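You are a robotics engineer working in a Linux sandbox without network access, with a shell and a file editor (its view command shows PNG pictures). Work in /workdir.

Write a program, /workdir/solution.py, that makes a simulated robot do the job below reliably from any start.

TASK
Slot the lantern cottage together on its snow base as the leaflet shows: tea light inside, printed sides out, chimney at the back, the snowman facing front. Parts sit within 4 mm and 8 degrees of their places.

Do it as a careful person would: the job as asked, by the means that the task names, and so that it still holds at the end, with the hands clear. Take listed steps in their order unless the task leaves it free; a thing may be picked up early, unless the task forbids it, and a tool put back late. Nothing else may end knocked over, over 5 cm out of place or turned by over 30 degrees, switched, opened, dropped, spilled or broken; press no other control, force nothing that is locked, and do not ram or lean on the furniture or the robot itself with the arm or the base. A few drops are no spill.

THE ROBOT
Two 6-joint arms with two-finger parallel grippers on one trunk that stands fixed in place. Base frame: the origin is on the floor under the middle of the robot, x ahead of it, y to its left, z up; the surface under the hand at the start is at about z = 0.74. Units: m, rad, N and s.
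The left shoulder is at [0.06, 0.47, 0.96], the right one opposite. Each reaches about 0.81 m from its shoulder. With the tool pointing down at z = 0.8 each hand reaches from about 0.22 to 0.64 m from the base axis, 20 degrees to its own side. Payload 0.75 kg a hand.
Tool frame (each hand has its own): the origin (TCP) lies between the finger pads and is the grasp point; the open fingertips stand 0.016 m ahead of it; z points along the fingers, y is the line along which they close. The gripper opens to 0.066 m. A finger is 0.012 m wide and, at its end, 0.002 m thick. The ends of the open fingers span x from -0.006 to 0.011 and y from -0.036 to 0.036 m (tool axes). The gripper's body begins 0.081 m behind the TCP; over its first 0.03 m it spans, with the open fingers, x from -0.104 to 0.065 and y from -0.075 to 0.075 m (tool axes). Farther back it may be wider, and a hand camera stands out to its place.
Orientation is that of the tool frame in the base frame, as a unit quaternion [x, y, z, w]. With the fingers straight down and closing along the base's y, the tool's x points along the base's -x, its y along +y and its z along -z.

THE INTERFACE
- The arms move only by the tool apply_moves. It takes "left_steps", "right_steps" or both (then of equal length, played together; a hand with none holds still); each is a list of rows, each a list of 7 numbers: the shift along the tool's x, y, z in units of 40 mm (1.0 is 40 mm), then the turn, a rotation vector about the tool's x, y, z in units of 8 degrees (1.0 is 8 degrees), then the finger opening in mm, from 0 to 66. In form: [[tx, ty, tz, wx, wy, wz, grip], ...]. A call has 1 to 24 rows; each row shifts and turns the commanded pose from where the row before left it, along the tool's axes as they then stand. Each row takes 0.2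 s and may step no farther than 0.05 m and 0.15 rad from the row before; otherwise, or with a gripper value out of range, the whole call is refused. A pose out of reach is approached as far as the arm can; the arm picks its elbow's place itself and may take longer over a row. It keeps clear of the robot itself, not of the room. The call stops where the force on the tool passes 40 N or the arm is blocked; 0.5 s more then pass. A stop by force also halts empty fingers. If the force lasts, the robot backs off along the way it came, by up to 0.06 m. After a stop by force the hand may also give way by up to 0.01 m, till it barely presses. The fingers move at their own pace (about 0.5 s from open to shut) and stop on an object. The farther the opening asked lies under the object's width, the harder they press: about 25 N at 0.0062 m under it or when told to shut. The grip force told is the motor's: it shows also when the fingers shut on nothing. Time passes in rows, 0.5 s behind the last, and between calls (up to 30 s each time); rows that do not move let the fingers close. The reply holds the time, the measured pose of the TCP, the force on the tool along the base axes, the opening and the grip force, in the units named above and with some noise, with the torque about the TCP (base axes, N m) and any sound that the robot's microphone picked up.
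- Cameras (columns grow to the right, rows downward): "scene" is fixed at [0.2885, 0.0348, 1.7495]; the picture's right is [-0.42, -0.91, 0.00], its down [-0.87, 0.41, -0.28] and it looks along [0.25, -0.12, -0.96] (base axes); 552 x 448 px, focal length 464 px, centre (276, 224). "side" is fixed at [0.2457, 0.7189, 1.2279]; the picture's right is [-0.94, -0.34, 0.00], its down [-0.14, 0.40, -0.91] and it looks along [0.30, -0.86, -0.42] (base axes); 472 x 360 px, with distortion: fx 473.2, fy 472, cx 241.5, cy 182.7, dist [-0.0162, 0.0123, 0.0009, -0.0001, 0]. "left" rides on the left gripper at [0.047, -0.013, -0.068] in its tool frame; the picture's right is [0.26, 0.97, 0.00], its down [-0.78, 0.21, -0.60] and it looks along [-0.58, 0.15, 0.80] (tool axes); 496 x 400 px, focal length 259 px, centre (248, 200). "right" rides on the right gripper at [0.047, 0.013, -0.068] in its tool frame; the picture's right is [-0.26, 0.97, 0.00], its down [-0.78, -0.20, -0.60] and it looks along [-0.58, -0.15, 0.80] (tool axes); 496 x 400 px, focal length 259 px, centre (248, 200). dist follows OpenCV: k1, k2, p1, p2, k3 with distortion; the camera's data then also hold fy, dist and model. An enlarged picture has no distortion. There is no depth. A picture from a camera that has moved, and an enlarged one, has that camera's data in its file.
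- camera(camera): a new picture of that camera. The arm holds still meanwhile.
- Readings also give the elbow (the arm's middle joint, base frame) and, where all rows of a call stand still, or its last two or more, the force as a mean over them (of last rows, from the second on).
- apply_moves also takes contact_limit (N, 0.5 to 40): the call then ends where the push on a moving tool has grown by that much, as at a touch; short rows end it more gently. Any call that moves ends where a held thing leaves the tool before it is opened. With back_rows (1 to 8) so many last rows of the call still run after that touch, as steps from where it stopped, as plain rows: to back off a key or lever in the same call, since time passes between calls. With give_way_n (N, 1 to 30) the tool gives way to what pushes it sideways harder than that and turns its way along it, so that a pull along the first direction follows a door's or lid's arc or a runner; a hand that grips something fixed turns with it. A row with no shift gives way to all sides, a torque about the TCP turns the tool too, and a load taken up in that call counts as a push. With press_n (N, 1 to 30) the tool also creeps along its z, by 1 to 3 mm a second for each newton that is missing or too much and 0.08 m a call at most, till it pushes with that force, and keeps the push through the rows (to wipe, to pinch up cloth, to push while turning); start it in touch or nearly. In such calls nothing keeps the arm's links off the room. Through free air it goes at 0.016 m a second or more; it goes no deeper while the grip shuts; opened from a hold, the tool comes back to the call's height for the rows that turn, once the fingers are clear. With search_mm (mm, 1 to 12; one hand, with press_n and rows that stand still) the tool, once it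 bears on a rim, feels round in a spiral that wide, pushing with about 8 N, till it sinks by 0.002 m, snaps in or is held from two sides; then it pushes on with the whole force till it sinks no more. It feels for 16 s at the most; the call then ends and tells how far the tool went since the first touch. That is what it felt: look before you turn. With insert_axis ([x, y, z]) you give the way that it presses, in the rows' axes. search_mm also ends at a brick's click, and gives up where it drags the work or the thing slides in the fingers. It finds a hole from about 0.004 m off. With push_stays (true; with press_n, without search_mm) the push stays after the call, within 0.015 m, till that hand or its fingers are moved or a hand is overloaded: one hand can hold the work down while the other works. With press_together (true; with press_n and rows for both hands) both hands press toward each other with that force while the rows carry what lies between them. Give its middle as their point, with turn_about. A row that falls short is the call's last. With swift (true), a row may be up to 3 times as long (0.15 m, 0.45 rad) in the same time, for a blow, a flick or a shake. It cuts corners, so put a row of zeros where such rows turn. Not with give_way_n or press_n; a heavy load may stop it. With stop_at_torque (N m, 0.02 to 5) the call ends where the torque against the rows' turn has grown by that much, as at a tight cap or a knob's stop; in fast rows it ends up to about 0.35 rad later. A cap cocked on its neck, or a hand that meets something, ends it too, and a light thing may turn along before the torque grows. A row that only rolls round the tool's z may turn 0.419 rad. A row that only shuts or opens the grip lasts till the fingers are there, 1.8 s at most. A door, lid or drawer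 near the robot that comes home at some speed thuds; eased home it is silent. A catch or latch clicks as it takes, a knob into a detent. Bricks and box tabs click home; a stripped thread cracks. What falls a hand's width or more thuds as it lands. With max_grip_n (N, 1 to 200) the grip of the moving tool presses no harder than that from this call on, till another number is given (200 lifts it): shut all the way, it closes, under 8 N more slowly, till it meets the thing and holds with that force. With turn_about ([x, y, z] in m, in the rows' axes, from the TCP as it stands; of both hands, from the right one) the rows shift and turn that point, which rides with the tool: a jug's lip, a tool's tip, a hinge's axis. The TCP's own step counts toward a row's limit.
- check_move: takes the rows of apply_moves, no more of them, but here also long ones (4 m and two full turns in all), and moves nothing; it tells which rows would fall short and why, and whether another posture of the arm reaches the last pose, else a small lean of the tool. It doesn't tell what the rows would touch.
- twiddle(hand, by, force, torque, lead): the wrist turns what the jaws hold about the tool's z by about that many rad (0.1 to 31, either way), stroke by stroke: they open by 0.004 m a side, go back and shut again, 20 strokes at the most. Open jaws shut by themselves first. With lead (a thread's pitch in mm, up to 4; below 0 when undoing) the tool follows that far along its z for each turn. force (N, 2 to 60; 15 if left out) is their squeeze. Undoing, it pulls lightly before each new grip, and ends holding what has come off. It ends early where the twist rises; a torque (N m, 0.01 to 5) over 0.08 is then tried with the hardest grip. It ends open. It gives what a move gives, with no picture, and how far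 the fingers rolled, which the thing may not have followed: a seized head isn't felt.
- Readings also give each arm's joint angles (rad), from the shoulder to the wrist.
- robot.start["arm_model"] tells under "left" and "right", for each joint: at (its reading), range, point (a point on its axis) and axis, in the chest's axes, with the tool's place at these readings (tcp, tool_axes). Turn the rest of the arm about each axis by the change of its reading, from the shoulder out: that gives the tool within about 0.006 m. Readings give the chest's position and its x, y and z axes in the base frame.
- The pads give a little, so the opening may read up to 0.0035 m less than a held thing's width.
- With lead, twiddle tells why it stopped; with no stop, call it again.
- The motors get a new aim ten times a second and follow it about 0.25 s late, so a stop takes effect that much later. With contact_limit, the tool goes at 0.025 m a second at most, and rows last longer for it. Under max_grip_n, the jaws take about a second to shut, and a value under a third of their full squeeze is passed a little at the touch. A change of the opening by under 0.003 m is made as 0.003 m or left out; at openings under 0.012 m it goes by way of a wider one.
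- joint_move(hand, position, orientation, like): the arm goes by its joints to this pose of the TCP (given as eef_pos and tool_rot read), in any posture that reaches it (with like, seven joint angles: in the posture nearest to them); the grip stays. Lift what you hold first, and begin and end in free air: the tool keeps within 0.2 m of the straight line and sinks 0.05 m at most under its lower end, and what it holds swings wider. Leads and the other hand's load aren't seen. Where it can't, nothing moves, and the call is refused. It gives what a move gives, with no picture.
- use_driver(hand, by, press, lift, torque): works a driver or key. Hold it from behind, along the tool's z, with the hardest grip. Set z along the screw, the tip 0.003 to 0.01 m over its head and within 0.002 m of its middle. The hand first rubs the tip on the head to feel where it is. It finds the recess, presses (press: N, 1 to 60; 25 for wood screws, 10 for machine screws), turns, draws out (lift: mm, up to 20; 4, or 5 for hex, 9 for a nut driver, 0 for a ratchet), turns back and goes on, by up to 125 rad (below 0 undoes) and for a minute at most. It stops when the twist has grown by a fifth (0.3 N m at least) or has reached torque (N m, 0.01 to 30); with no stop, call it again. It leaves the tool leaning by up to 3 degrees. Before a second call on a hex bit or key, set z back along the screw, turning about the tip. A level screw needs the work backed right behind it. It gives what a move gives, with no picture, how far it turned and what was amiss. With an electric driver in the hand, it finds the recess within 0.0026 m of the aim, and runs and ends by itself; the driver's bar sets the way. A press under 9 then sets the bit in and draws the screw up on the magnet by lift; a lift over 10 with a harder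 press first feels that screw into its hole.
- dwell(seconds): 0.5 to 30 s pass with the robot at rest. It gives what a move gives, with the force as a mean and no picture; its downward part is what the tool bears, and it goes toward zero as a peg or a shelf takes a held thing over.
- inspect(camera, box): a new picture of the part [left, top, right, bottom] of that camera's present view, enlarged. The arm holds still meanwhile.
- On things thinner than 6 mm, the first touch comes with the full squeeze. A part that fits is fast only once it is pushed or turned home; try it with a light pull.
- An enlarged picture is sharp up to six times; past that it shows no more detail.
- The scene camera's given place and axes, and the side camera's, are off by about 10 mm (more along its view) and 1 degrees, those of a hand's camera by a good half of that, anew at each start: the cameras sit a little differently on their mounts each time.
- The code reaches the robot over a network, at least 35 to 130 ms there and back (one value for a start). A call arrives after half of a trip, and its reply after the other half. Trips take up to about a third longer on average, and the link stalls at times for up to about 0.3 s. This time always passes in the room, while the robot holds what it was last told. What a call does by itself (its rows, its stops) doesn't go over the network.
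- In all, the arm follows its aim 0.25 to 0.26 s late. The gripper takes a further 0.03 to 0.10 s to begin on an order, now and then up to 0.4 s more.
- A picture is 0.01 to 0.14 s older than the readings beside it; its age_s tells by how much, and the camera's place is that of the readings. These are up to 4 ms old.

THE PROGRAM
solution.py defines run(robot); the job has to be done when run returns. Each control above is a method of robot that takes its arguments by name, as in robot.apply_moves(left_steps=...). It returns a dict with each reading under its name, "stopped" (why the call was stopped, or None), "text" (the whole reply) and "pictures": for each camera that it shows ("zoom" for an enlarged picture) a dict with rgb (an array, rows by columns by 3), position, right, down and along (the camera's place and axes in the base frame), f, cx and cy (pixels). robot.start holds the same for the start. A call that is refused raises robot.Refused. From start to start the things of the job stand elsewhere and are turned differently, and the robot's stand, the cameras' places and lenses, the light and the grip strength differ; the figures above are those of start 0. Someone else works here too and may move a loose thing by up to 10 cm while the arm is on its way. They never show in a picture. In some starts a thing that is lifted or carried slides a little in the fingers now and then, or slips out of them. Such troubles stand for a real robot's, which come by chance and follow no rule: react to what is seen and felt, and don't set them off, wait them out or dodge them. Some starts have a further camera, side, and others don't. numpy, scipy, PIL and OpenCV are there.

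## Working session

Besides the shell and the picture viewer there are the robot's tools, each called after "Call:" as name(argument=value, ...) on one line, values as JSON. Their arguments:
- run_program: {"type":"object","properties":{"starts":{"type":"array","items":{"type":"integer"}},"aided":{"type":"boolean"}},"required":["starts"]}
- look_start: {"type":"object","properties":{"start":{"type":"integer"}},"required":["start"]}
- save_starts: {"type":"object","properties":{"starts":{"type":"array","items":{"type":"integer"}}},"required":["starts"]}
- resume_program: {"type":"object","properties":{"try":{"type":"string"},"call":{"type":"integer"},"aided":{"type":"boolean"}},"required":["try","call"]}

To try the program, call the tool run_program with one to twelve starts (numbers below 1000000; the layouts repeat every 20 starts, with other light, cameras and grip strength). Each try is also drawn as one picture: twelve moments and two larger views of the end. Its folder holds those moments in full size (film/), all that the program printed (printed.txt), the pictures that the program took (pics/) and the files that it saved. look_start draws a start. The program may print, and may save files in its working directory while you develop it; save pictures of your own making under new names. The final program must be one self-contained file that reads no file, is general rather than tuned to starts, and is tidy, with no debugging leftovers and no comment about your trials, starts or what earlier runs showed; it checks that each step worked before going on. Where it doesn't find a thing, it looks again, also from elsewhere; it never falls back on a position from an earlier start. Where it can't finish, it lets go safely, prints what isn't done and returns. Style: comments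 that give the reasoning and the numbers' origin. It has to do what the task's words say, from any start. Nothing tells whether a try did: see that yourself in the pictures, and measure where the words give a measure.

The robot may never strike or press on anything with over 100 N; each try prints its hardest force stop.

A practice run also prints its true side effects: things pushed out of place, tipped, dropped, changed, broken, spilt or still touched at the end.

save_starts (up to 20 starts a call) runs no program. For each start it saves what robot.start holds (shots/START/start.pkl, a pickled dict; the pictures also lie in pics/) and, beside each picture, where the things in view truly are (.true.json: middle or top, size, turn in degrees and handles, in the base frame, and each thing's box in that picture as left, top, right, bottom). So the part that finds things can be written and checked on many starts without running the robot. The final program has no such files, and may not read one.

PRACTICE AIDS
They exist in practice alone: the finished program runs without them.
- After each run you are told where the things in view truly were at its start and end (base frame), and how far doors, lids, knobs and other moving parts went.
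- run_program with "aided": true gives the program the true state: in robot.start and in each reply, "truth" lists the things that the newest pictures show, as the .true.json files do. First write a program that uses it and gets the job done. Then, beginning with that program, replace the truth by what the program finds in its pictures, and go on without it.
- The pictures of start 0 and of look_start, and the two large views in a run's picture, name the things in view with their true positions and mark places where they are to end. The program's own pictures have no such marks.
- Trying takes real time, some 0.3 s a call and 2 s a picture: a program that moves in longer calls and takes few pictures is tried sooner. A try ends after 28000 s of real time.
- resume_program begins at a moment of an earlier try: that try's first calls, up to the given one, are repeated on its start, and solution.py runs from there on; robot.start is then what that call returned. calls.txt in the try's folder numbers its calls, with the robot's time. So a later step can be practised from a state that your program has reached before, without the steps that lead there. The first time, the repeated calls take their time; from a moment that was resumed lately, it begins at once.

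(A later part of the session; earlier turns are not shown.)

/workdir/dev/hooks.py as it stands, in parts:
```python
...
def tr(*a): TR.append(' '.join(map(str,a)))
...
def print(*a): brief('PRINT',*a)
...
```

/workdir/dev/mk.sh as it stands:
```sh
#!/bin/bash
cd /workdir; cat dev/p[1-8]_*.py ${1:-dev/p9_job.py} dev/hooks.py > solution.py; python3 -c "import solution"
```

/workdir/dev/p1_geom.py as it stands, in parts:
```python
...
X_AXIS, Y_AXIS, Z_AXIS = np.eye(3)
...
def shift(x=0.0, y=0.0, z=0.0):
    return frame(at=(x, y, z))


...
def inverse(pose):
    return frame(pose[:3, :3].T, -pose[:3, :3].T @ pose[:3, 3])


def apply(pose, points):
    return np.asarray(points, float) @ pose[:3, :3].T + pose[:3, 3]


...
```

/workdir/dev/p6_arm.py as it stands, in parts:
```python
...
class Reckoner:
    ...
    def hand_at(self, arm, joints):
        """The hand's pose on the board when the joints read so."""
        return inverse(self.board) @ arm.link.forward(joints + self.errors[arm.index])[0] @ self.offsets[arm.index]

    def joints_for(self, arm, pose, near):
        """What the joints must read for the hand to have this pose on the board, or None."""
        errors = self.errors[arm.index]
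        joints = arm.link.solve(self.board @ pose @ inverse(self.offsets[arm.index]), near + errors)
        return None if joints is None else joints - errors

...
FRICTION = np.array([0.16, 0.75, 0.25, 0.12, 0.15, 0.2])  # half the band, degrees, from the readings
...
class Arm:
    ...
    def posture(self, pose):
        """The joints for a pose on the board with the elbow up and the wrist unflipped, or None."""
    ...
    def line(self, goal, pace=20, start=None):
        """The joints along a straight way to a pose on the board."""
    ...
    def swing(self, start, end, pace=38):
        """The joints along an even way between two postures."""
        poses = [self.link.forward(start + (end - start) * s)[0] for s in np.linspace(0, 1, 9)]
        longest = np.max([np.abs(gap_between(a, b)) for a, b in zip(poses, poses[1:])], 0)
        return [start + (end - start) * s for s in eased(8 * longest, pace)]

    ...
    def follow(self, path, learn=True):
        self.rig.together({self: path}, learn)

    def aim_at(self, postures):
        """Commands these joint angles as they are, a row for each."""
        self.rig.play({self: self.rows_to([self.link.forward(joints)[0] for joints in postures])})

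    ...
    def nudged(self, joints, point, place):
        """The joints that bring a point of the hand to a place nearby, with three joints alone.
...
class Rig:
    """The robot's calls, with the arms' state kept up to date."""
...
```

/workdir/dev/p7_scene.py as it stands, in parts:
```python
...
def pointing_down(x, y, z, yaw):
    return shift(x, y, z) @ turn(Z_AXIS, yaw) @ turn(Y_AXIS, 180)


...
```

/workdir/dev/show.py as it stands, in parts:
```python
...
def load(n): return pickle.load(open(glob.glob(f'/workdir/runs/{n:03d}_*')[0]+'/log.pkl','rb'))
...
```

```bash
cd /workdir && cat dev/p9_job.py dev/hooks.py
```

```text
# ---------------------------------------------------------------------------------------------
# The job. Neither arm reaches both its racks and the far slots with the tool upright, so the
# board is slid toward the arm at work, and back to its place at the end.
# ---------------------------------------------------------------------------------------------

LOOSE = {"roof": (-110, 230, 0), "tea light": (-110, 170, 0), "chimney": (-135, -80, 0)}  # where to look first


class Job:
    def __init__(self, robot):
        self.rig = Rig(robot, shift(z=BOARD_Z))
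        self.scene = Scene(self.rig)
        self.hands, self.parts = Hands(self.scene), self.scene.parts
        self.house, self.garden = list(self.parts.values())[:7], list(self.parts.values())[7:]
        self.surveyed = False

    def locate_board(self):
        """Finds the board roughly; if the first pictures don't show it, in new ones with the arms elsewhere."""
        board = find_board(self.rig.robot.start["pictures"].values())
        for aside in (230, 400):
            if board is None:
                self.rig.together({arm: arm.swing(arm.joints, arm.posture(pointing_down(
                    360, aside * np.sign(arm.link.shoulder[1]), 310, 0))) for arm in self.rig.arms})
                board = find_board([self.rig.robot.camera(camera=name)["pictures"][name]
                                    for name in self.rig.robot.start["pictures"]])
        if board is None:
            raise Trouble("the board is nowhere to be seen")
        self.rig.reckoner.board = self.rig.home = board
        for arm in self.rig.arms:
            arm.hand.pose = self.rig.reckoner.hand_at(arm, arm.joints)

    def survey(self):
        """Calibrates both cameras, and finds the board's exact place and the loose parts."""
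        self.locate_board()
        for name, spot in LOOSE.items():
            self.parts[name].pose = shift(*spot)
        for arm, spot, names in ((self.rig.left, (-125, 200, 0), ("roof", "tea light")),
                                 (self.rig.right, (-135, -90, 0), ("chimney",))):
            for height in (250, 200):
                self.hands.view(spot, height, [arm])
                if self.scene.calibrate(arm):
                    break
            else:
                raise Trouble(f"the {arm.side} fingers aren't seen")
            picture = self.scene.look(arm)
            if "chimney" in names:
                picture = self.scene.snap(arm, spot, 2.3)
            for name in names:
                self.scene.search(picture, arm, self.parts[name])
        self.rig.home, self.surveyed = self.rig.reckoner.board, True

    def persist(self, done, attempt, part, tries=6):
        """Makes attempts at a part until done says so; after a trouble the hands back off and look."""
        for _ in range(tries):
            if done():
                return
            try:
                attempt()
            except Trouble as trouble:
                print(f"{part.name}: {trouble}")
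                self.hands.recover(part, isinstance(trouble, Lost))
        if not done():
            raise Trouble(f"the {part.name} doesn't get to its place")

    def free_places(self, part):
        """Sets of poses in which a loose part can be put down on the board, the nearest first."""
        tree, lean = self.scene.obstacles([part]), part.world()[2, 2]
        # Upright parts stay so. An upturned chimney is let go tipped over so far that it falls on its side.
        rest = part.grounded(turn(Y_AXIS, 0 if lean > 0.7 else 90 if lean > -0.7 else 110))
        spots = itertools.product((-120, -105, -90), range(-290, 291, 20))
        for x, y in sorted(spots, key=lambda spot: np.linalg.norm(spot - part.world()[:2, 3])):
            poses = [shift(x, y) @ turn(Z_AXIS, yaw) @ rest @ turn(Z_AXIS, roll)
                     for yaw in range(0, 360, 90) for roll in range(0, 360, 90 if lean < 0.7 else 360)]
            yield [pose for pose in poses if on_board(apply(pose, part.corners), -8).all()
                   and room(tree, pose, part.shape.points()) > 16]

    def put_aside(self, part):
        """Puts a part down on a free place of the board, with the nearer hand that can."""
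        world = apply(self.rig.reckoner.board, part.world()[:3, 3])
        arms = sorted(self.rig.arms, key=lambda arm: np.linalg.norm(arm.link.shoulder - world))
        for poses in filter(None, self.free_places(part)):
            for arm in arms:
                plan = self.hands.choose(arm, part, poses, 40)
                if plan:
                    self.hands.take(arm, part, plan[0])
                    return self.hands.set_down(arm, part, plan[1])
        raise Trouble("no hand can put it on the board")

    def gather(self, part, lower_than=np.inf):
        """Sees that a loose part is on the board, to ride along, and not on its head."""
        def done():
            bottom = apply(part.pose, part.corners)[:, 2].min()
            return part.known and part.parent is None and -4 < bottom < lower_than and part.pose[2, 2] > -0.7

        self.persist(done, lambda: self.put_aside(part) if part.known else self.hands.find(part), part)

    def bring_board(self, arm, parts, height):
        """Slides the board as little as will let the arm carry these parts at this height of its tool."""
        spots = np.array([pose[:3, 3] for part in parts for pose in (part.pose, part.footing() @ part.goals[0])])
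        reach = np.sqrt(STRETCH ** 2 - (BOARD_Z + height - WRIST[2] - arm.link.shoulder[2]) ** 2) - 8

        def excess(board):
            return np.linalg.norm((apply(board, spots) - arm.link.shoulder)[:, :2], axis=1).max() - reach

        if excess(self.rig.reckoner.board) > 4:
            # The leaflet stands just behind the board, which may overhang the table's front by a fifth.
            home = self.rig.home
            places = [shift(-pull, aside) @ home for pull in range(20, 116, 5) for aside in range(-240, 251, 5)
                      if pull == 20 or home[0, 3] - pull >= 395]
            self.hands.slide(min(places, key=lambda place: 50 * max(excess(place), 0)
                                 + np.linalg.norm(place[:2, 3] - home[:2, 3])))

    def empty_hands(self):
        """A held plate goes back into its rack, and a loose part onto the board."""
        for arm in self.rig.arms:
            for part in self.hands.held(arm):
                def attempt():
                    if part.rests:
                        return self.put_aside(part)
                    return self.hands.seat(arm, part, Node(part.rack), [RACK_DEPTH])

                self.persist(lambda: part.parent is None, attempt, part, 2)

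    def install(self, arm, part):
        def attempt():
            if part.parent is None and (part.rests or not part.known):
                self.gather(part)
            error = part.error()
            leaning = not part.rests and part.parent is None and np.abs(error[:3] / [6, 6, 2]).max() < 1
            targets = [part.support.world() @ goal for goal in part.goals]
            plan = self.hands.choose(arm, part, targets, 0 if leaning else part.gates[0] + 25)
            if plan is None:
                raise Trouble(f"the {arm.side} arm can't bring it to its place")
            if leaning:
                self.hands.grasp(arm, part, plan[0])
                self.hands.stand(arm, part, plan[1])
            else:
                place = Node(plan[1])
                place.attach(part.support)
                self.hands.take(arm, part, plan[0])
                self.hands.seat(arm, part, place, part.gates)
            self.scene.check(arm, part)

        self.persist(lambda: part.placed or isinstance(part.support, Part) and not part.support.placed, attempt, part)
        self.empty_hands()

    def review(self, parts, arms=None):
        """Looks at the house from the side, which shows how its plates lean. True if these parts sit well."""
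        middle = (RING_X, 0, 45)
        doubted = [part for part in parts if part.placed]
        # From square to the side, both gables' edges show against the snow. A doubt gets a second view.
        for height, tilt in ((190, 24), (160, 32)):
            arm = self.hands.view(middle, height, arms, tilt, (100, 90, 75, 55, 30))
            if arm is None:
                continue
            whole, close = self.scene.look(arm), self.scene.snap(arm, middle, 2.4)
            for part in doubted[:]:
                before = part.pose
                share, hits = self.scene.measure(close if part in self.house else whole, arm, part,
                                                 part.stances(), SLOTTED if "gable" in part.name else LOOSE_FIT)
                if hits < 7 or share < 0.5:  # too little of it shows from here
                    part.pose = before
                if part.sits():
                    doubted.remove(part)
            if not doubted:
                break
        for part in doubted:
            part.placed = False
        return all(part.placed for part in parts)

    def build_house(self):
        arm, gables, walls, (roof, chimney) = self.rig.left, self.house[1:3], self.house[3:5], self.house[5:]
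        for part in self.house:
            if part.rests and not part.placed:
                self.gather(part)
        self.bring_board(arm, [part for part in self.house if not part.placed or part in (roof, chimney)], 190)
        for part in (chimney, roof):  # they come off again if they or what is under them are amiss
            if not all(under.placed for under in self.house[:self.house.index(part) + 1]):
                self.gather(part, 30)
        for _ in range(4):
            if roof.placed:
                break
            for gable in gables:  # upright, they would leave a wall only 1 mm at each end
                gable.slant = 0.0 if all(wall.placed for wall in walls) else SLANT
            for part in self.house[:5]:
                self.install(arm, part)
            for gable in gables:
                gable.slant = 0.0
            if self.review(gables + walls, [arm]):
                self.install(arm, roof)
        self.install(arm, chimney)
        self.review(gables + [roof, chimney], [arm])

    def build_garden(self):
        self.bring_board(self.rig.right, [part for part in self.garden if not part.placed], 240)
        for part in self.garden:
            self.install(self.rig.right, part)
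        self.review(self.house[1:3] + self.house[5:] + self.garden, [self.rig.right])

    def return_board(self):
        # A little short of where it lay, so that it can't run into the leaflet's stand.
        place = shift(-15) @ self.rig.home
        if np.linalg.norm((place - self.rig.reckoner.board)[:2, 3]) > 20:
            self.hands.slide(place)

    def advance(self):
        """Does the first stage that is still open. True once the finished cottage has passed a last look."""
        self.empty_hands()
        if not self.surveyed:
            self.survey()
        elif not all(part.placed for part in self.house):
            self.build_house()
        elif not all(part.placed for part in self.garden):
            self.build_garden()
        else:
            self.return_board()
            return self.review(self.house[5:] + self.garden)
        return False

    def wind_up(self):
        """Leaves nothing in the hands, the board where it was, and the arms clear."""
        steps = [self.empty_hands, self.return_board] if self.surveyed else []
        for step in steps + [lambda arm=arm: self.hands.park(arm) for arm in self.rig.arms]:
            try:
                step()
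            except Trouble as trouble:
                print(f"While winding up: {trouble}")


def run(robot):
    job, troubles = Job(robot), 0
    for _ in range(14):  # four stages, if nothing has to be done again
        try:
            if job.advance():
                break
        except Trouble as trouble:
            print(trouble)
            troubles += 1
            if troubles == 4:
                break
    job.wind_up()
    missing = [name for name, part in job.parts.items() if not part.placed]
    print(f"Not in place: {', '.join(missing)}." if missing else "The cottage is built.")

# ===== development hooks =====
import pickle, copy, traceback, time, os, builtins
np.set_printoptions(precision=1,suppress=True,linewidth=200)
TIMES={}; LOG=[]; CALLS=[0]; NOW=[0]; TR=[]; BRIEF=[]; JOB=[None]; TRUTH=[None]
def tr(*a): TR.append(' '.join(map(str,a)))
def brief(*a): tr('***',*a); BRIEF.append(f'c{CALLS[0]} '+' '.join(map(str,a)))
def _overlay(pic,fit):
    im=np.ascontiguousarray(pic.rgb).copy()
    for m in fit.matches:
        if m[0] is pic:
            uv=pic.traced(*m[1:4])[1]; miss=fit.misses(*m[:5])[2]
            for u,e,s in zip(uv,miss,m[5]):
                cv2.circle(im,tuple(np.rint(u).astype(int)),1,(0,255,0) if abs(e)<1.5 and s>.25 else (255,0,255),-1)
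    return im
def _state(scene):
    return dict(reck=copy.deepcopy(scene.reckoner.__dict__),base=scene.base.pose.copy(),
      parts={n:(p.pose.copy(),p.parent.name if p.parent else None,p.known,p.placed,p.spread.copy()) for n,p in scene.parts.items()},
      arms={a.side:dict(joints=a.joints.copy(),hand=a.hand.pose.copy(),mount=a.camera.pose.copy(),opening=a.opening,aim=a.aim.copy(),sag=a.sag.copy(),grip=a.grip,reading=a.reading.copy()) for a in scene.rig.arms})
_Fit=Fit; LAST=[None]
class Fit(_Fit):
    def __init__(s,*a,**k): _Fit.__init__(s,*a,**k); LAST[0]=s
def _log(scene,arm,picture,st,im,**k):
    LOG.append(dict(side=arm.side,pic=dict(rgb=picture.rgb,f=picture.f,cx=picture.centre[0]+.5,cy=picture.centre[1]+.5),state=st,after=_state(scene),overlay=im,call=CALLS[0],truth=TRUTH[0],home=JOB[0].rig.home if JOB[0] else None,**k)); return len(LOG)-1
_reg=Scene.register
def _register(self,arm,picture,unsure=None):
    st=_state(self); before=arm.hand.pose.copy(); ok=_reg(self,arm,picture,unsure); f=LAST[0]
    i=_log(self,arm,picture,st,_overlay(picture,f),ok=ok,blunt=[n for n,p in self.parts.items() if p is unsure])
    fx=[b for b in self.things() if not b.rides_on(arm.hand)]
    tr(f'  #{i} c{CALLS[0]} {arm.side[0]} z{picture.f/259.2:.1f}','ok' if ok else 'FAIL','%.2f/%d'%f.support(fx),'dh',to_six(inverse(before)@arm.hand.pose))
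    if not ok: brief('regfail',i)
    return ok
Scene.register=_register
_meas=Scene.measure
def _measure(self,picture,arm,part,guesses,spread):
    if LOG[-1]['pic']['rgb'] is not picture.rgb:
        i=_log(self,arm,picture,_state(self),np.ascontiguousarray(picture.rgb).copy()); tr(f'  #{i} c{CALLS[0]} {arm.side[0]} z{picture.f/259.2:.1f}')
    elif not TR[-1].startswith('  #'): tr('  #')
    before=part.pose.copy(); r=_meas(self,picture,arm,part,guesses,spread); e=LOG[-1]
    e['measure']=dict(part=part.name,guesses=guesses,spread=spread); e['after']=_state(self)
    for b,pl,w,s in picture.marks(self.bodies(arm)):
        if b is part:
            _,uv,nm=picture.traced(b,pl,w); off,sc=picture.seek(uv,nm,s,3)
            for u,o,q in zip(uv,off,sc): cv2.circle(e['overlay'],tuple(np.rint(u).astype(int)),1,(0,255,255) if abs(o)<1.5 and q>.25 else (255,128,0),-1)
    TR[-1]+=' | '+part.name+' %.2f/%d '%r+str(to_six(inverse(before)@part.pose))
    return r
Scene.measure=_measure
_search=Scene.search
def _search2(self,picture,arm,part):
    st=_state(self); r=_search(self,picture,arm,part); im=np.ascontiguousarray(picture.rgb).copy()
    if r:
        for b,pl,w,s in picture.marks(self.bodies(arm),4):
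            if b is part:
                for u in picture.traced(b,pl,w)[1]: cv2.circle(im,tuple(np.rint(u).astype(int)),1,(255,255,0),-1)
    i=_log(self,arm,picture,st,im); tr(f'  #{i} c{CALLS[0]} search',part.name,r,apply(part.pose,part.middle),part.pose[:3,2].round(2).tolist(),round(heading(part.pose[:3,0]))); return r
Scene.search=_search2
def _trace(cls,name,show=lambda s,a,r:'',before=None):
    old=getattr(cls,name)
    def new(self,*a,**k):
        if before: tr(f'{name} c{CALLS[0]} t{NOW[0]:.0f}',before(self,a))
        try: r=old(self,*a,**k)
        except Trouble as e:
            if not hasattr(e,'told'): e.told=1; brief(name,'TROUBLE',e)
            raise
        if show: tr(f'  {name} c{CALLS[0]}',show(self,a,r))
        return r
    setattr(cls,name,new)
_settle=Arm.settle
def _settle2(s,point,place,*a,**k):
    ms=[]; f=s.aim_at
    def g(*x,**y): f(*x,**y); ms.append(place-apply(s.hand.pose,point))
    s.aim_at=g
    try: r=_settle(s,point,place,*a,**k)
    finally: del s.aim_at
    tr(f'  settle c{CALLS[0]}',r,*ms); return r
Arm.settle=_settle2
_trace(Arm,'sink',lambda s,a,r:f'{a[1]:.1f} -> {apply(s.hand.pose,a[0])} F {s.force}')
_trace(Arm,'dip',lambda s,a,r:f'{a[1]:.1f} -> {apply(s.hand.pose,a[0])} F {s.force}')
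_trace(Arm,'set_grip',lambda s,a,r:f'{s.side[0]} {a[0]} -> {s.opening:.1f}')
_trace(Hands,'travel',lambda s,a,r:f'{a[0].side[0]} to {a[1][:3,3]} err {gap_between(a[1],a[0].hand.pose)} t{NOW[0]:.0f}')
_trace(Hands,'grasp',None,lambda s,a:a[1].name+' lean %.0f'%(np.arccos(-(a[1].world()@a[2])[2,2])/DEG))
_trace(Hands,'seat',None,lambda s,a:a[1].name+f' {a[2].world()[:3,3]}')
_trace(Hands,'set_down',None,lambda s,a:a[1].name+f' {a[2][:3,3]}')
_trace(Hands,'let_go',None,lambda s,a:f'err {a[1].error()}')
_trace(Hands,'find',None,lambda s,a:a[0].name)
_trace(Hands,'slide',lambda s,a,r:f'board {to_six(s.rig.reckoner.board)}',lambda s,a:f'{to_six(a[0])}')
_trace(Scene,'calibrate',lambda s,a,r:f'{r} {a[0].camera.pose[:3,3]}')
_trace(Part,'sits',lambda s,a,r:f'{s.name} {r} {s.error()}')
_trace(Job,'review',lambda s,a,r:f'{r}',lambda s,a:'')
_trace(Hands,'recover',None,lambda s,a:f'{a[0].name} lost={a[1]}')
_trace(Job,'locate_board',lambda s,a,r:f'{to_six(s.rig.reckoner.board)}')
_snap=Scene.snap
def _snap2(self,arm,*a,**k):
    p=_snap(self,arm,*a,**k); return p
def print(*a): brief('PRINT',*a)
_init=Job.__init__
def _init2(s,*a): _init(s,*a); JOB[0]=s
Job.__init__=_init2
class Counted:
    def __init__(s,robot): s._r=robot; s.start=robot.start; s.Refused=robot.Refused
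    def __getattr__(s,n):
        f=getattr(s._r,n)
        def g(**k):
            CALLS[0]+=1; t=time.time(); r=f(**k); TIMES[n]=TIMES.get(n,0)+time.time()-t; NOW[0]=r.get('t',NOW[0])
            if NOW[0]>1150 and n=='camera': raise RuntimeError('time cap')
            if r.get('truth'): TRUTH[0]=r['truth']
            if r.get('stopped'): brief('STOPPED',r['stopped'])
            snd=[l for l in r['text'].split('\n') if 'sound' in l.lower() or 'heard' in l.lower()]
            if snd: brief('SOUND',snd)
            return r
        return g
_run=run
def run(robot):
    t=time.time(); t0=time.process_time()
    try: _run(Counted(robot))
    except Exception as e:
        tr(traceback.format_exc()); brief('EXC',repr(e))
        try:
            for c in ('left','right','scene'): robot.camera(camera=c)
        except Exception: pass
    pickle.dump(LOG,open('log.pkl','wb')); open('trace.txt','w').write('\n'.join(TR)+'\n')
    builtins.print('; '.join(BRIEF)[-700:])
    builtins.print({k:int(v) for k,v in TIMES.items()},'placed',sum(p.placed for p in JOB[0].parts.values()),'real',int(time.time()-t),'cpu',int(time.process_time()-t0),'sim',int(NOW[0]),'calls',CALLS[0],'pics',len(LOG))
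```

```bash
cd /workdir && cat dev/seats.py | head -40; python3 dev/seats.py "032_*" "right wall" | cut -c1-220 | head -50
```

```text
import re,sys,glob,numpy as np
np.set_printoptions(precision=1,suppress=True,linewidth=200)
V=lambda s:[np.array(x.split(),float) for x in re.findall(r'\[([-\d. e+]+)\]',s)]
for f in sorted(glob.glob('/workdir/runs/'+sys.argv[1]+'*/trace.txt')):
    cur=None; out=[]
    for l in open(f):
        if l.startswith('seat'):
            name=re.match(r'seat c\d+ t\d+ ([a-z ]+) ',l)[1]; cur=dict(name=name,place=V(l)[0],tries=[]); out.append(cur)
        elif l.startswith(('let_go','grasp','recover')): cur=None
        elif cur and l.startswith('  settle'): cur['tries'].append(dict(n=len(V(l)),miss=V(l)[-1],s=[]))
        elif cur and l.startswith(('  sink','  dip')) and cur['tries']: cur['tries'][-1]['s'].append(V(l)[0])
    print(f.split('/')[-2],' '.join(f"{c['name'].replace(' fir ','')[:6].replace(' ','')}:"+''.join(str(t['n']) for t in c['tries']) for c in out))
    if len(sys.argv)>2:
        for c in out:
            if re.search(sys.argv[2],c['name']):
                for t in c['tries'][:4]: print('    ',c['name'][:5],'at',-t['miss'],'->',*[s-[*c['place'][:2],0] for s in t['s']])
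032_start14 teali:2 doorg:2 backg:3 right:11 leftw:2 roof:3 chimne:1 tallfo:4 shortf:2 tallto:32 shortt:23 snowma:3 fence:32
     right at [ 0.1 -0.6  0.8] -> [ 0.  -1.2 13.2] [ 0.3 -0.9 12.8]
     right at [-0.4  0.5  1.6] -> [-0.5 -1.4 13.2] [-0.1  0.3  6.4]
032_start15 teali:4 doorg:2 backg:1 right:3 right:1 leftw:2 roof:2 chimne:2 tallfo:1 shortf:3 tallto:52 shortt:22 snowma:4 fence:32
     right at [ 1.  -0.9 -1.4] -> [ 1.6 -2.  14.6]
     right at [-0.3  0.7 -0.5] -> [ 0.1 -1.4 13.8] [0.1 0.4 6.7] [0.3 0.  6.7]
032_start19 teali:2 doorg:3 backg:2322 right:2 leftw:2 roof:6 chimne:2 tallfo:2 shortf:1 tallto:23 shortt:42 snowma:2 fence:2
     right at [-0.6  0.3 -0.6] -> [ 0.7 -0.4 13.2] [0.4 0.2 6.6] [0.5 0.1 6.5]
032_start42 teali:3 doorg:3
032_start5 teali:1 doorg:2 backg:3 right:2 leftw:3 roof:2 chimne:4222 tallfo:2 shortf:3 tallto:12 shortt:23 snowma:1 fence:3
     right at [-0.  -0.5  0.5] -> [0.6 0.7 9.2] [0.7 0.6 5.8]
032_start51 teali:2 doorg:2 backg:2 right:3 leftw:2 roof:1 chimne:1 tallfo:2 shortf:1 tallto:42 shortt:13 snowma:2 fence:3
     right at [0.4 0.9 0.4] -> [ 0.2 -0.1  9.6] [ 0.7 -0.4  6.6]
032_start53 teali:1 doorg:3 backg:6 right:23565 leftw:5624
     right at [-0.3 -0.1  1.2] -> [ 1.  -1.6 14. ] [ 1.2 -1.7 13.9]
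     right at [-1.  -0.7  1.3] -> [-0.1 -1.9 14.7] [ 0.5 -2.5 14.6]
     right at [-0.1 -0.9  1.3] -> [-1.1 -1.4 14.5] [-0.9 -2.  14.5]
     right at [ 0.6  2.  -0.5] -> [ 2.3  0.5 12.7] [ 2.2  0.3 12.6]
032_start56 teali:2 doorg:2 backg:3 right:64425 leftw:3
     right at [ 0.6 -0.3 -1.6] -> [ 0.7 -1.6 13.9]
     right at [ 0.4 -0.9  0.7] -> [ 0.3 -0.9 13.9] [ 0.8 -2.  14. ]
     right at [ 0.3 -0.5 -1. ] -> [ 0.2 -1.7 14. ]
     right at [ 0.3 -0.6  0.1] -> [ 3.9 -2.7 14.2] [ 4.2 -3.9 14.2]
032_start57 teali:3 doorg:5 backg:2 right:42 leftw:2 roof:1 chimne:2 tallfo:2 shortf:2 tallto:32 shortt:24 snowma:1 fence:2
     right at [ 0.7 -0.1  1.4] -> [ 0.6 -0.8 13.4] [ 1.1 -0.6 13. ]
     right at [-0.1  0.   0.2] -> [0.2 0.8 9. ] [0.8 0.4 6.6] [0.9 0.  6.6]
032_start58 
032_start6 teali:3 doorg:3 backg:5 right:2 leftw:3 roof:23 chimne:3 tallfo:3 shortf:1 tallto:23 shortt:12 snowma:2 fence:3
     right at [ 0.2  0.4 -0.1] -> [ 0.6 -0.1 10.8] [ 0.4 -0.2  5.6]
032_start8 teali:1 doorg:2 backg:2 right:25235222 right:3 leftw:1 roof:2 chimne:4 tallfo:2 shortf:2 tallto:23 shortt:23 snowma:2 fence:2
     right at [-0.9 -0.7 -0.3] -> [-0.5 -1.2 13.2] [ 1.2 -3.2 12.9]
     right at [ 0.4 -0.9 -0.2] -> [-0.5 -2.1 12.4] [-0.2 -2.3 12.3]
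     right at [-0.  -0.6 -0.2] -> [-2.  -1.2 12.6] [-1.8 -1.5 12.6]
     right at [-0.2 -0.6 -0.4] -> [ 0.4 -1.2 12.6] [ 0.5 -1.7 12.5]
     right at [-0.  -0.7 -0.3] -> [0.8 1.2 8.7] [1.7 0.4 6.4]
```

```bash
cd /workdir && grep -n "seat .*wall\|TROUBLE\|PRINT\|regfail" runs/032_start53/trace.txt | head -20; cat dev/ed.py; sed -n 1,200p dev/mock.py | head -80
```

```text
82:seat c108 t182 right wall [ 25.5 -40.2  14.5]
91:*** regfail 28
97:*** regfail 30
103:*** regfail 32
117:*** travel TROUBLE the left hand didn't get there
118:*** PRINT left wall: the left hand didn't get there
125:seat c170 t275 left wall [25.3 40.6 14.5]
132:*** regfail 40
152:*** grasp TROUBLE the left wall isn't where it was
153:*** PRINT left wall: the left wall isn't where it was
186:*** find TROUBLE the left wall is nowhere to be seen
187:*** PRINT left wall: the left wall is nowhere to be seen
220:*** find TROUBLE the left wall is nowhere to be seen
221:*** PRINT left wall: the left wall is nowhere to be seen
254:*** find TROUBLE the left wall is nowhere to be seen
255:*** PRINT left wall: the left wall is nowhere to be seen
288:*** find TROUBLE the left wall is nowhere to be seen
289:*** PRINT left wall: the left wall is nowhere to be seen
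322:*** find TROUBLE the left wall is nowhere to be seen
323:*** PRINT left wall: the left wall is nowhere to be seen
import glob
def _f(f): return glob.glob('/workdir/dev/'+f+'*')[0] if not f.endswith('.py') else '/workdir/dev/'+f
def sub(f,a,b):
    f=_f(f); s=open(f).read(); assert s.count(a)==1,(f,a,s.count(a)); open(f,'w').write(s.replace(a,b))
def cut(f,a,b,new):
    """replace from a up to (not including) b; b None: to the end"""
    f=_f(f); s=open(f).read(); assert s.count(a)==1,(f,a,s.count(a)); i=s.index(a); j=len(s) if b is None else s.index(b,i+1); open(f,'w').write(s[:i]+new+s[j:])
import sys,os,json,glob,pickle
src=open('/workdir/solution.py').read(); exec(compile(src,'solution.py','exec'))
BASES={0:(570,-40),1:(420,-40),2:(470,-90),3:(520,-40),7:(520,-140),10:(470,-140),13:(520,-40),18:(520,-40),14:(470,-90),16:(470,-90),15:(520,-90),17:(570,-40),19:(420,-90)}
def CUR(): return [l for l in ['- - - -']+TR if l[:4] in('gras','seat','slid','set_','- - ')][-1].split(' ',3)[3][:14]
class Refused(Exception): pass
class Mock:
    Refused=Refused
    def __init__(s,i):
        s.start=pickle.load(open(f'/workdir/shots/{i}/start.pkl','rb')); s.start.pop('truth',None); b=BASES.get(i,(470,-40)); s.t=0
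        s.rig=Rig(s,shift(*b,750)); s.sc=Scene(s.rig); P=s.sc.parts; T={}; s.worst={}
        for f in glob.glob(f'/workdir/shots/{i}/pics/*.true.json'):
            for t in json.load(open(f))['things']: T[t['name']]=t
        for n,m in(('battery tea light','tea light'),('snowy roof','roof'),('chimney','chimney')):
            t=T[n]; p=P[m]; p.known=True; c=np.array(t['centre'])*1000-[*b,750]; rot=turn(Z_AXIS,t['yaw']+90)
            if m=='roof': rot=turn(Y_AXIS,-t['tilt'])@rot
            if m=='chimney': rot=turn(Z_AXIS,{11:90,18:-14}.get(i,t['yaw']))@turn(Y_AXIS,{11:-90,18:-108}.get(i,t['tilt']))
            p.pose=shift(*c)@rot@shift(*-p.middle)
        s.aq={a:a.joints.copy() for a in s.rig.arms}; s.holding=None
    def reply(s):
        r=dict(t=s.t,stopped=None,text='')
        for a in s.rig.arms:
            T=a.link.forward(a.joints)[0]; q=np.zeros(7); q[a.link.used]=a.joints*DEG
            r.update({a.side+'_eef_pos':T[:3,3]/1000,a.side+'_tool_rot':Rotation.from_matrix(T[:3,:3]).as_quat(),a.side+'_joint angles':q,a.side+'_opening':a.opening/1000,a.side+'_contact_force':[0,0,0]})
        return r
    def apply_moves(s,left_steps=None,right_steps=None):
        n=len(left_steps or right_steps); assert 1<=n<=24; s.t+=.2*n+.6; P=s.sc.parts
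        old={a:a.link.forward(a.joints)[0] for a in s.rig.arms}; sliding=all(12<a.opening<17 and a.grip==0 for a in s.rig.arms)
        for a,rows in zip(s.rig.arms,(left_steps,right_steps)):
            held=[p for p in P.values() if p.parent is a.hand]; tree=s.sc.obstacles(held) if rows else None
            for row in rows or []:
                six=np.multiply(row[:6],[40,40,40,8,8,8]); assert np.linalg.norm(six[:3])<=50 and np.linalg.norm(six[3:])<=8.59,six
                a.aim=a.aim@to_pose(six); q=a.link.solve(a.aim,s.aq[a]); assert q is not None,'unreachable'
                assert ((q>a.link.limits[:,0])&(q<a.link.limits[:,1])).all(),q
                s.aq[a]=q; a.joints=np.clip(a.joints,q-a.sag-FRICTION,q-a.sag+FRICTION); a.hand.pose=s.rig.reckoner.hand_at(a,a.joints); a.grip=row[6]
                if not sliding:
                    w=min(room(tree,a.hand.pose,a.wrist.shape.points()),headroom(a.hand.pose,a.wrist.shape.points()))
                    if w<12: s.worst[CUR()]=min(s.worst.get(CUR(),99),int(w))
            if not rows or sliding and a.grip==0: continue
            if a.grip>0:
                for p in held:
                    p.attach(None)
                    e=p.error()
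                    if np.abs(e[:2]).max()<4 and abs(e[2])<8: p.pose=shift(z=e[2])@p.pose if p.name!='roof' else shift(p.pose[0,3]-25)@p.goals[0]
                    elif p.name=='chimney' and -.7<p.pose[2,2]<-.1: p.pose=shift(*p.pose[:2,3])@p.grounded(turn(Z_AXIS,heading(p.pose[:3,2]))@turn(Y_AXIS,90))
                    elif p.rests and p.pose[2,3]<10 and on_board(p.pose[:3,3]): p.pose=p.grounded(p.pose)
                a.opening=a.grip
            elif not held:
                d={p:np.linalg.norm(apply(inverse(a.hand.pose)@p.pose,p.shape.points())-[0,0,8],axis=1).min() for p in P.values()}; p=min(d,key=d.get)
                if apply(a.hand.pose,[0,0,16])[2]<10 and p.name not in('tea light','chimney') or d[p]>14: a.opening=15
                else: p.attach(a.hand); a.opening={'tea light':35,'chimney':11.9}.get(p.name,2.5); a.opening+=6*(p.name=='chimney')
            for sg,t in zip((1,-1),a.tips): t.pose=shift(y=sg*a.opening/2)
        if sliding:
            d=np.mean([apply(a.link.forward(a.joints)[0],[0,0,11])-apply(old[a],[0,0,11]) for a in s.rig.arms],0); s.rig.reckoner.board=shift(*d[:2])@s.rig.reckoner.board
            for a in s.rig.arms: a.hand.pose=s.rig.reckoner.hand_at(a,a.joints)
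        l,r=s.rig.arms; g=np.linalg.norm(l.hand.pose[:2,3]-r.hand.pose[:2,3])
        if g<230: s.worst['hands%d'%CALLS[0]]=round(g)
        return s.reply()
    def shot(s,side,box=None):
        a=s.rig.arms[side=='right']; d=dict(s.start['pictures'][side])
        if box: z=496/(box[2]-box[0]); d.update(f=d['f']*z,cx=(d['cx']-box[0])*z,cy=(d['cy']-box[1])*z)
        ids,o,p,c=Picture(d,a.camera).draw([b for b in s.sc.bodies(a) if b is not s.sc.core]); d['rgb']=c[ids].clip(0,255).astype('u1'); return d
    def camera(s,camera): return dict(text='',pictures={camera:s.shot(camera)})
    def inspect(s,camera,box): return dict(text='',pictures={'zoom':s.shot(camera,box)})
i=int(sys.argv[1]); os.makedirs(f'/workdir/runs/mock{i}_',exist_ok=True); os.chdir(f'/workdir/runs/mock{i}_'); m=Mock(i); run(m)
builtins.print('layout',i,'sim',int(m.t),'close',m.worst,'maxerr',np.max([np.abs(p.error()) for p in m.sc.parts.values()],0),[l.split('[')[1][:16] for l in TR if l.startswith('slide')])
```

```bash
cd /workdir && python3 - <<'E'
import pickle,re,numpy as np
np.set_printoptions(precision=2,suppress=True,linewidth=200)
L=pickle.load(open('runs/032_start14/log.pkl','rb'))
for i,e in enumerate(L):
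    m=e.get('measure')
    if m and e['pic']['f']>500 and e['state']['parts'][m['part']][1]:
        print(i,m['part'],e['side'],e['state']['arms'][e['side']]['joints'].round(2).tolist(),e['state']['arms'][e['side']]['sag'])
E
ls dev; sed -n 82,125p runs/032_start53/trace.txt | cut -c1-200
```

```text
22 door gable left [47.4, 36.3, 74.36, 0.81, 71.58, -40.01] [ 0.   -0.34  0.3  -0.33 -0.41  0.18]
27 back gable left [42.44, 45.54, 58.13, 1.33, 77.92, -45.61] [-0.1  -0.92  0.76 -0.34 -0.42  0.2 ]
32 right wall left [47.85, 50.7, 51.9, 1.68, 78.6, 50.08] [-0.04 -0.52  0.45 -0.12 -0.3  -0.1 ]
33 right wall left [47.69, 53.15, 49.08, 2.28, 80.81, 50.01] [-0.04 -0.52  0.45 -0.12 -0.3  -0.1 ]
38 left wall left [41.76, 39.42, 75.02, 1.59, 67.8, 43.6] [-0.01 -0.63  0.92 -0.34 -0.67  0.02]
59 chimney left [43.21, 44.6, 48.44, 2.0, 88.99, 45.1] [ 0.02 -0.49  0.15 -0.31 -0.07 -0.14]
70 tall fir foot right [47.94, 45.44, 64.82, -1.69, 68.97, -38.66] [ 0.15 -0.84  0.39  0.61 -0.24  0.06]
75 short fir foot right [24.14, 21.28, 111.87, 21.01, 40.39, 101.52] [ 0.02 -0.46  0.67  0.56 -0.62 -0.32]
81 tall fir top right [47.27, 40.96, 57.59, -1.22, 81.12, 50.83] [ 0.2  -1.58  1.79  0.55 -1.2   0.05]
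82 tall fir top right [47.23, 44.5, 55.82, -1.06, 80.81, 50.59] [ 0.2  -1.58  1.79  0.55 -1.2   0.05]
88 short fir top right [35.99, 12.73, 112.13, -12.79, 43.09, 46.79] [ 0.44 -0.19  0.58 -0.16 -0.56  0.79]
89 short fir top right [35.95, 17.05, 110.05, -13.16, 43.41, 47.11] [ 0.44 -0.19  0.58 -0.16 -0.56  0.79]
94 snowman right [33.45, 16.3, 121.79, 22.4, 34.29, 108.39] [ 0.33 -0.17  1.11  0.79 -1.13 -0.44]
99 fence right [56.76, 42.29, 76.53, -9.9, 72.85, -26.71] [ 0.42 -0.06  0.9   0.5  -1.17  0.36]
100 fence right [56.98, 43.71, 74.88, -10.05, 74.58, -26.59] [ 0.42 -0.06  0.9   0.5  -1.17  0.36]
P.pkl
P2.pkl
P3.pkl
bias.py
depths.py
dv.py
e1.py
e2.py
e3.py
e4.py
e5.py
ed.py
held.py
hooks.py
lib0.py
mk.sh
mock.py
mont.py
old_p3.py
ov.py
p1_geom.py
p2_shape.py
p3_model.py
p4_vision.py
p5_link.py
p6_arm.py
p7_scene.py
p8_skills.py
p9_job.py
plot.py
pm.py
reg.py
seats.py
show.py
slips.py
tru.py
x1.py
x2.py
x3.py
x4.py
x5.py
seat c108 t182 right wall [ 25.5 -40.2  14.5]
  travel c109 r to [ -92.5 -541.3  230.8] err [-0.   0.2  4.2  0.5 -0.8 -0.4] t187
  travel c110 l to [ 24.8 -40.3 142.1] err [-2.2 -0.4 -2.5  0.3  0.4 -1.2] t192
  #26 c111 l z1.0 ok 0.92/332 dh [ 1.3 -0.4 -1.3  0.1 -0.4 -0.2] | right wall 0.76/35 [ 0.2 -0.3  0.2 -0.4 -0.1  0. ]
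  #27 c113 l z2.5 ok 0.77/130 dh [ 0.1  0.3  0.2  0.  -0.   0.1] | right wall 0.68/72 [ 0.2 -0.2  0.  -0.2 -0.2 -0. ]
  settle c115 True [ 0.3 -2.6  2.3] [ 0.3  0.1 -1.2]
  sink c116 9.0 -> [ 26.5 -41.8  14. ] F [-9.   9.9  5.2]
  sink c117 3.0 -> [ 26.7 -41.9  13.9] F [-7.4  9.4  9.6]
  #28 c119 l z2.5 FAIL 0.23/35 dh [0. 0. 0. 0. 0. 0.]
*** regfail 28
  #29 c120 l z1.0 ok 0.56/164 dh [-0.  -0.5 -0.6  0.1 -0.1 -0. ] | right wall 0.57/27 [ 0.  -0.5  0.1 -0.5 -0.   0. ]
  settle c123 True [ 3.1  1.7 -1. ] [ 0.4  1.3 -1. ] [ 1.   0.7 -1.3]
  sink c124 9.0 -> [ 25.4 -42.1  14.7] F [-9.4 10.4  7.7]
  sink c125 3.0 -> [ 26.  -42.7  14.6] F [-8.7  7.4 11.3]
  #30 c127 l z2.5 FAIL 0.02/3 dh [0. 0. 0. 0. 0. 0.]
*** regfail 30
  #31 c128 l z1.0 ok 0.56/158 dh [-0.2 -0.2 -0.2  0.  -0.1 -0. ] | right wall 0.70/32 [ 0.   0.4 -0.3  0.4 -0.  -0. ]
  settle c133 True [ 3.   1.6 -0.9] [0.8 1.6 0.3] [2.  1.  0.3] [0.  1.4 0.6] [ 0.1  0.9 -1.3]
  sink c134 9.0 -> [ 24.4 -41.6  14.5] F [-10.1   7.4   6.5]
  sink c135 3.0 -> [ 24.6 -42.2  14.5] F [-9.4  9.9  8.9]
  #32 c137 l z2.5 FAIL 0.28/27 dh [0. 0. 0. 0. 0. 0.]
*** regfail 32
  #33 c138 l z1.0 ok 0.65/157 dh [ 0.2 -0.  -0.2 -0.1 -0.1 -0. ] | right wall 0.71/32 [-0.  -0.2  0.2 -0.2  0.   0. ]
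  settle c144 False [2.3 2.1 0.5] [ 1.3  1.3 -1.1] [-2.4 -0.4 -3.2] [-1.2 -3.6  2.3] [ 0.3 -1.8  1.5] [-0.6 -2.   0.5]
  sink c145 9.0 -> [ 27.8 -39.7  12.7] F [-8.3 10.   4.5]
  sink c146 3.0 -> [ 27.7 -39.9  12.6] F [-2.9  3.6  7.5]
  #34 c148 l z2.5 ok 0.89/144 dh [ 0.2 -0.   0.4 -0.   0.1  0. ] | right wall 0.63/66 [ 0.1  0.2 -0.1  0.2 -0.1 -0. ]
  settle c153 True [ 1.9 -1.8  0.6] [-1.2  0.6  0.8] [-1.5 -0.5 -0.6] [ 1.9  0.5 -1.7] [ 0.5 -0.7  0.5]
  sink c154 9.0 -> [ 25.6 -39.5  11.3] F [-7.7 10.1  2.7]
  sink c155 3.0 -> [ 26.7 -39.1   8.7] F [-8.2  9.9  4.9]
let_go c156 t247 err [-1.6 -0.5 -1.  -0.4 -0.2  0.2]
  set_grip c158 l 15 -> 14.9
  #35 c160 l z1.0 ok 0.64/196 dh [ 0.  -0.2 -0.   0.  -0.  -0. ] | right wall 0.90/36 [ 0.1 -0.2  0.1  0.2 -0.3 -0.1]
  sits c160 right wall True [-0.1  0.2 -0.  -0.3 -0.2  0.1]
grasp c160 t251 left wall lean 0
*** travel TROUBLE the left hand didn't get there
*** PRINT left wall: the left hand didn't get there
recover c161 t258 left wall lost=False
grasp c163 t260 left wall lean 0
  travel c165 l to [ -0. 285. 112.] err [ 4.1 -1.2  5.2 -0.4 -1.1 -0.1] t268
  #36 c166 l z1.0 ok 0.84/325 dh [ 0.  -1.3 -0.9  0.4  0.2  0. ] | left wall 0.85/45 [-0.2 -0.1  0.   0.  -0.1  0.1]
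  set_grip c168 l 0 -> 1.9
  #37 c170 l z1.0 ok 0.83/231 dh [-0.2 -0.1 -0.1  0.1 -0.1  0.1] | left wall 0.89/40 [ 0.8 -0.   1.6 -0.3 -0.5  0. ]
seat c170 t275 left wall [25.3 40.6 14.5]
```

```bash
cd /workdir && cat > dev/x6.py <<'E'
JOB0=[]
class Job:
    def __init__(s,robot):
        s.rig=Rig(robot,shift(470,-40,750)); s.parts={}
def sink2(self, point, depth):
    spot, lag = apply(self.hand.pose, point), self.lag().copy()
    way=np.sign(self.nudged(self.joints,point,spot-3*Z_AXIS)-self.joints)[1]
    lag[1] = self.sag[1] + way * max(way * (lag[1] - self.sag[1]), FRICTION[1]+.15)
    self.aim_at([self.nudged(self.joints, point, spot - share * depth * Z_AXIS) + lag
                     for share in np.linspace(0, 1, int(depth / 3.1) + 2)[1:]])
def run(robot):
    job=Job(robot); arm=job.rig.left; R=job.rig.right
    R.follow(R.swing(R.joints,R.posture(inverse(job.rig.reckoner.board)@pointing_down(300,-450,1000,0))))
    point=np.array([0,0,63.])
    for name,q in (('right',[47.85, 50.7, 51.9, 1.68, 78.6, 50.08]),('left',[41.76, 39.42, 75.02, 1.59, 67.8, 43.6])):
        q=np.array(q); pose=shift(z=105)@job.rig.reckoner.hand_at(arm,q)
        up=arm.posture(shift(z=30)@pose)
        if up is None: up=job.rig.reckoner.joints_for(arm,shift(z=30)@pose,q)
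        arm.follow(arm.swing(arm.joints,up)); arm.follow(arm.line(pose,6))
        place=apply(pose,point)
        tr(name,arm.joints,'dipdir',apply(job.rig.reckoner.hand_at(arm,arm.joints+np.eye(6)[1]),point)-apply(arm.hand.pose,point),'nudge',10*(arm.nudged(arm.joints,point,apply(arm.hand.pose,point)-9*Z_AXIS)-arm.joints))
        for rep in range(4):
            for m,f in (('sink',lambda d:_SINK(arm,point,d)),('sink2',lambda d:sink2(arm,point,d)),('dip',lambda d:_DIP(arm,point,d))):
                arm.follow(arm.line(shift(z=4)@pose,4),learn=False)
                _SETTLE(arm,point,place,0.8); p0=apply(arm.hand.pose,point); q0=arm.joints; out=[]; l0=arm.lag()-arm.sag
                for k in range(3):
                    f(3.0); out.append(apply(arm.hand.pose,point)-p0)
                tr('  ',m.ljust(5),'lag %.2f %.2f'%tuple(l0[1:3]),*out)
_SINK,_DIP,_SETTLE=Arm.sink,Arm.dip,Arm.settle
Job.review=Job.locate_board=lambda *a:0
E
bash dev/mk.sh dev/x6.py
```

```text
(no output)
```

Call:
run_program(starts=[14], aided=true)

```text
start 14: the program ran to its end; ended at 206 s after 153 calls; force stops 0; side effects: none; picture: runs/034_start14/film.png
truly, at the start (base frame, m): back gable middle [0.55, 0.195, 0.807], turned -90.0 degrees; door gable middle [0.55, 0.09, 0.807], turned -90.0 degrees; side wall middle [0.47, 0.195, 0.788], turned -90.0 degrees; side wall middle [0.47, 0.1, 0.788], turned -90.0 degrees; tall fir foot middle [0.55, -0.275, 0.786], turned -90.0 degrees; tall fir top middle [0.55, -0.37, 0.801], turned -90.0 degrees; short fir foot middle [0.47, -0.275, 0.78], turned -90.0 degrees; short fir top middle [0.47, -0.37, 0.791], turned -90.0 degrees; picket fence middle [0.38, -0.28, 0.774], turned -90.0 degrees; snowman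 middle [0.38, -0.37, 0.783], turned -90.0 degrees; battery tea light middle [0.373, 0.086, 0.767], turned -86.0 degrees; snowy roof middle [0.316, 0.187, 0.775], turned 160.0 degrees; chimney middle [0.345, -0.16, 0.768], turned -90.0 degrees; snow base middle [0.47, -0.09, 0.759], turned -90.0 degrees; blue project board middle [0.45, -0.09, 0.751], turned -90.0 degrees
truly, at the end (base frame, m): back gable middle [0.55, 0.195, 0.807], turned -90.0 degrees; door gable middle [0.55, 0.09, 0.807], turned -90.0 degrees; side wall middle [0.47, 0.195, 0.788], turned -90.0 degrees; side wall middle [0.47, 0.1, 0.788], turned -90.0 degrees; tall fir foot middle [0.55, -0.275, 0.786], turned -90.0 degrees; tall fir top middle [0.55, -0.37, 0.801], turned -90.0 degrees; short fir foot middle [0.47, -0.275, 0.78], turned -90.0 degrees; short fir top middle [0.47, -0.37, 0.791], turned -90.0 degrees; picket fence middle [0.38, -0.28, 0.774], turned -90.0 degrees; snowman middle [0.38, -0.37, 0.783], turned -90.0 degrees; battery tea light middle [0.373, 0.086, 0.767], turned -86.0 degrees; snowy roof middle [0.316, 0.187, 0.775], turned 160.0 degrees; chimney middle [0.345, -0.16, 0.768], turned -90.0 degrees; snow base middle [0.47, -0.09, 0.759], turned -90.0 degrees; blue project board middle [0.45, -0.09, 0.751], turned -90.0 degrees; leaflet middle [0.736, -0.096, 0.873], turned -91.0 degrees

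{'apply_moves': 466} placed 0 real 471 cpu 4 sim 205 calls 153 pics 0
```

```bash
cd /workdir && cat runs/034_start14/trace.txt | cut -c1-200
```

```text
right [47.8 48.6 36.4  1.8 96.4 50.5] dipdir [-1.   1.1 -9.7] nudge [ 0.  11.5 -4.2 -0.   0.   0. ]
   sink  lag 0.74 0.13 [ 0.2  0.  -3.2] [-0.2  0.2 -5.8] [ -0.3   0.3 -10.2]
   sink2 lag 0.72 0.15 [-0.3  0.5 -5.4] [ 0.4 -0.6 -8.4] [ -0.4   0.2 -13.6]
   dip   lag 1.06 -0.36 [ 0.5 -0.6 -2.6] [-0.1  0.2 -7.7] [ -0.4   0.2 -10. ]
   sink  lag 0.89 -0.26 [-0.1  0.  -1.8] [ 1.  -0.8 -5.4] [ 0.8 -1.2 -7.5]
   sink2 lag 1.20 -0.89 [-0.2 -0.1 -2. ] [-0.2  0.1 -5.1] [-0.3 -0.1 -8.2]
   dip   lag 0.64 0.23 [ 0.8 -0.7 -3.3] [ 0.4 -0.5 -5.1] [-0.   0.1 -8.8]
   sink  lag 1.40 -0.98 [-0.6  0.4 -5.2] [-0.6  0.2 -7.8] [ -0.6   0.5 -11.3]
   sink2 lag 1.12 -0.83 [ 0.3 -0.6 -2.7] [ 0.7 -1.1 -3.8] [ 0.5 -0.9 -7.1]
   dip   lag 1.04 -0.51 [ 0.5 -0.4 -1.9] [ 0.1 -0.1 -6.2] [ 0.6 -0.6 -6.7]
   sink  lag 1.28 -1.28 [ 0.3 -0.2 -0. ] [-0.3  0.3 -5.6] [-0.5  0.4 -7.8]
   sink2 lag 1.20 -0.83 [ 0.   0.  -3.1] [-0.1 -0.2 -5.8] [-0.3 -0.2 -8.9]
   dip   lag 1.24 -1.10 [ 0.5 -0.4 -1.4] [-0.  -0.  -5.2] [ 0.3 -0.2 -7.2]
left [41.8 32.5 65.9  1.3 83.5 44.3] dipdir [-1.2  1.  -8.7] nudge [ 0.  12.4 -3.6 -0.   0.   0. ]
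   sink  lag 0.86 -0.49 [-0.3  0.5 -3.8] [-0.8  0.3 -5.8] [-0.5 -0.3 -9.3]
   sink2 lag 0.30 0.19 [-0.1  1.3 -6.9] [ -0.7   1.7 -12.3] [ -1.3   2.2 -17.3]
   dip   lag 0.78 -0.31 [-0.6  0.7 -4.7] [-1.1  0.8 -8.6] [ -1.5   1.2 -12.7]
   sink  lag 0.71 -0.39 [ 0.9 -1.5 -3. ] [ 1.2 -1.9 -6.2] [ 1.5 -2.1 -7.2]
   sink2 lag 0.79 -0.43 [-0.1  0.5 -5.5] [  0.3  -0.1 -10.6] [ -0.3   0.3 -15.4]
   dip   lag 0.42 0.02 [ 1.1  1.6 -4. ] [ 1.   1.8 -7.8] [  0.2   2.5 -12.4]
   sink  lag 0.49 0.14 [-0.5 -0.4 -3.5] [-0.3 -0.8 -6.3] [ 1.1  0.3 -9.8]
   sink2 lag 0.40 0.14 [-0.9  0.6 -6.8] [ -0.4   0.  -11.9] [ -1.1   0.7 -19.1]
   dip   lag 0.50 0.01 [-0.6  0.5 -4.7] [-1.1  1.  -8.6] [ -1.5   1.2 -11.1]
   sink  lag 0.54 -0.09 [-0.4 -0.6 -1.7] [-0.1 -1.  -5.8] [ 0.3 -1.3 -6.6]
   sink2 lag 0.46 -0.06 [-0.5  0.  -6.3] [ -0.7   0.2 -11.5] [ -1.1   0.8 -16.1]
   dip   lag 0.29 0.48 [-0.1  0.1 -5.7] [ -0.5   0.4 -11.4] [ -2.3   1.7 -17.6]
```

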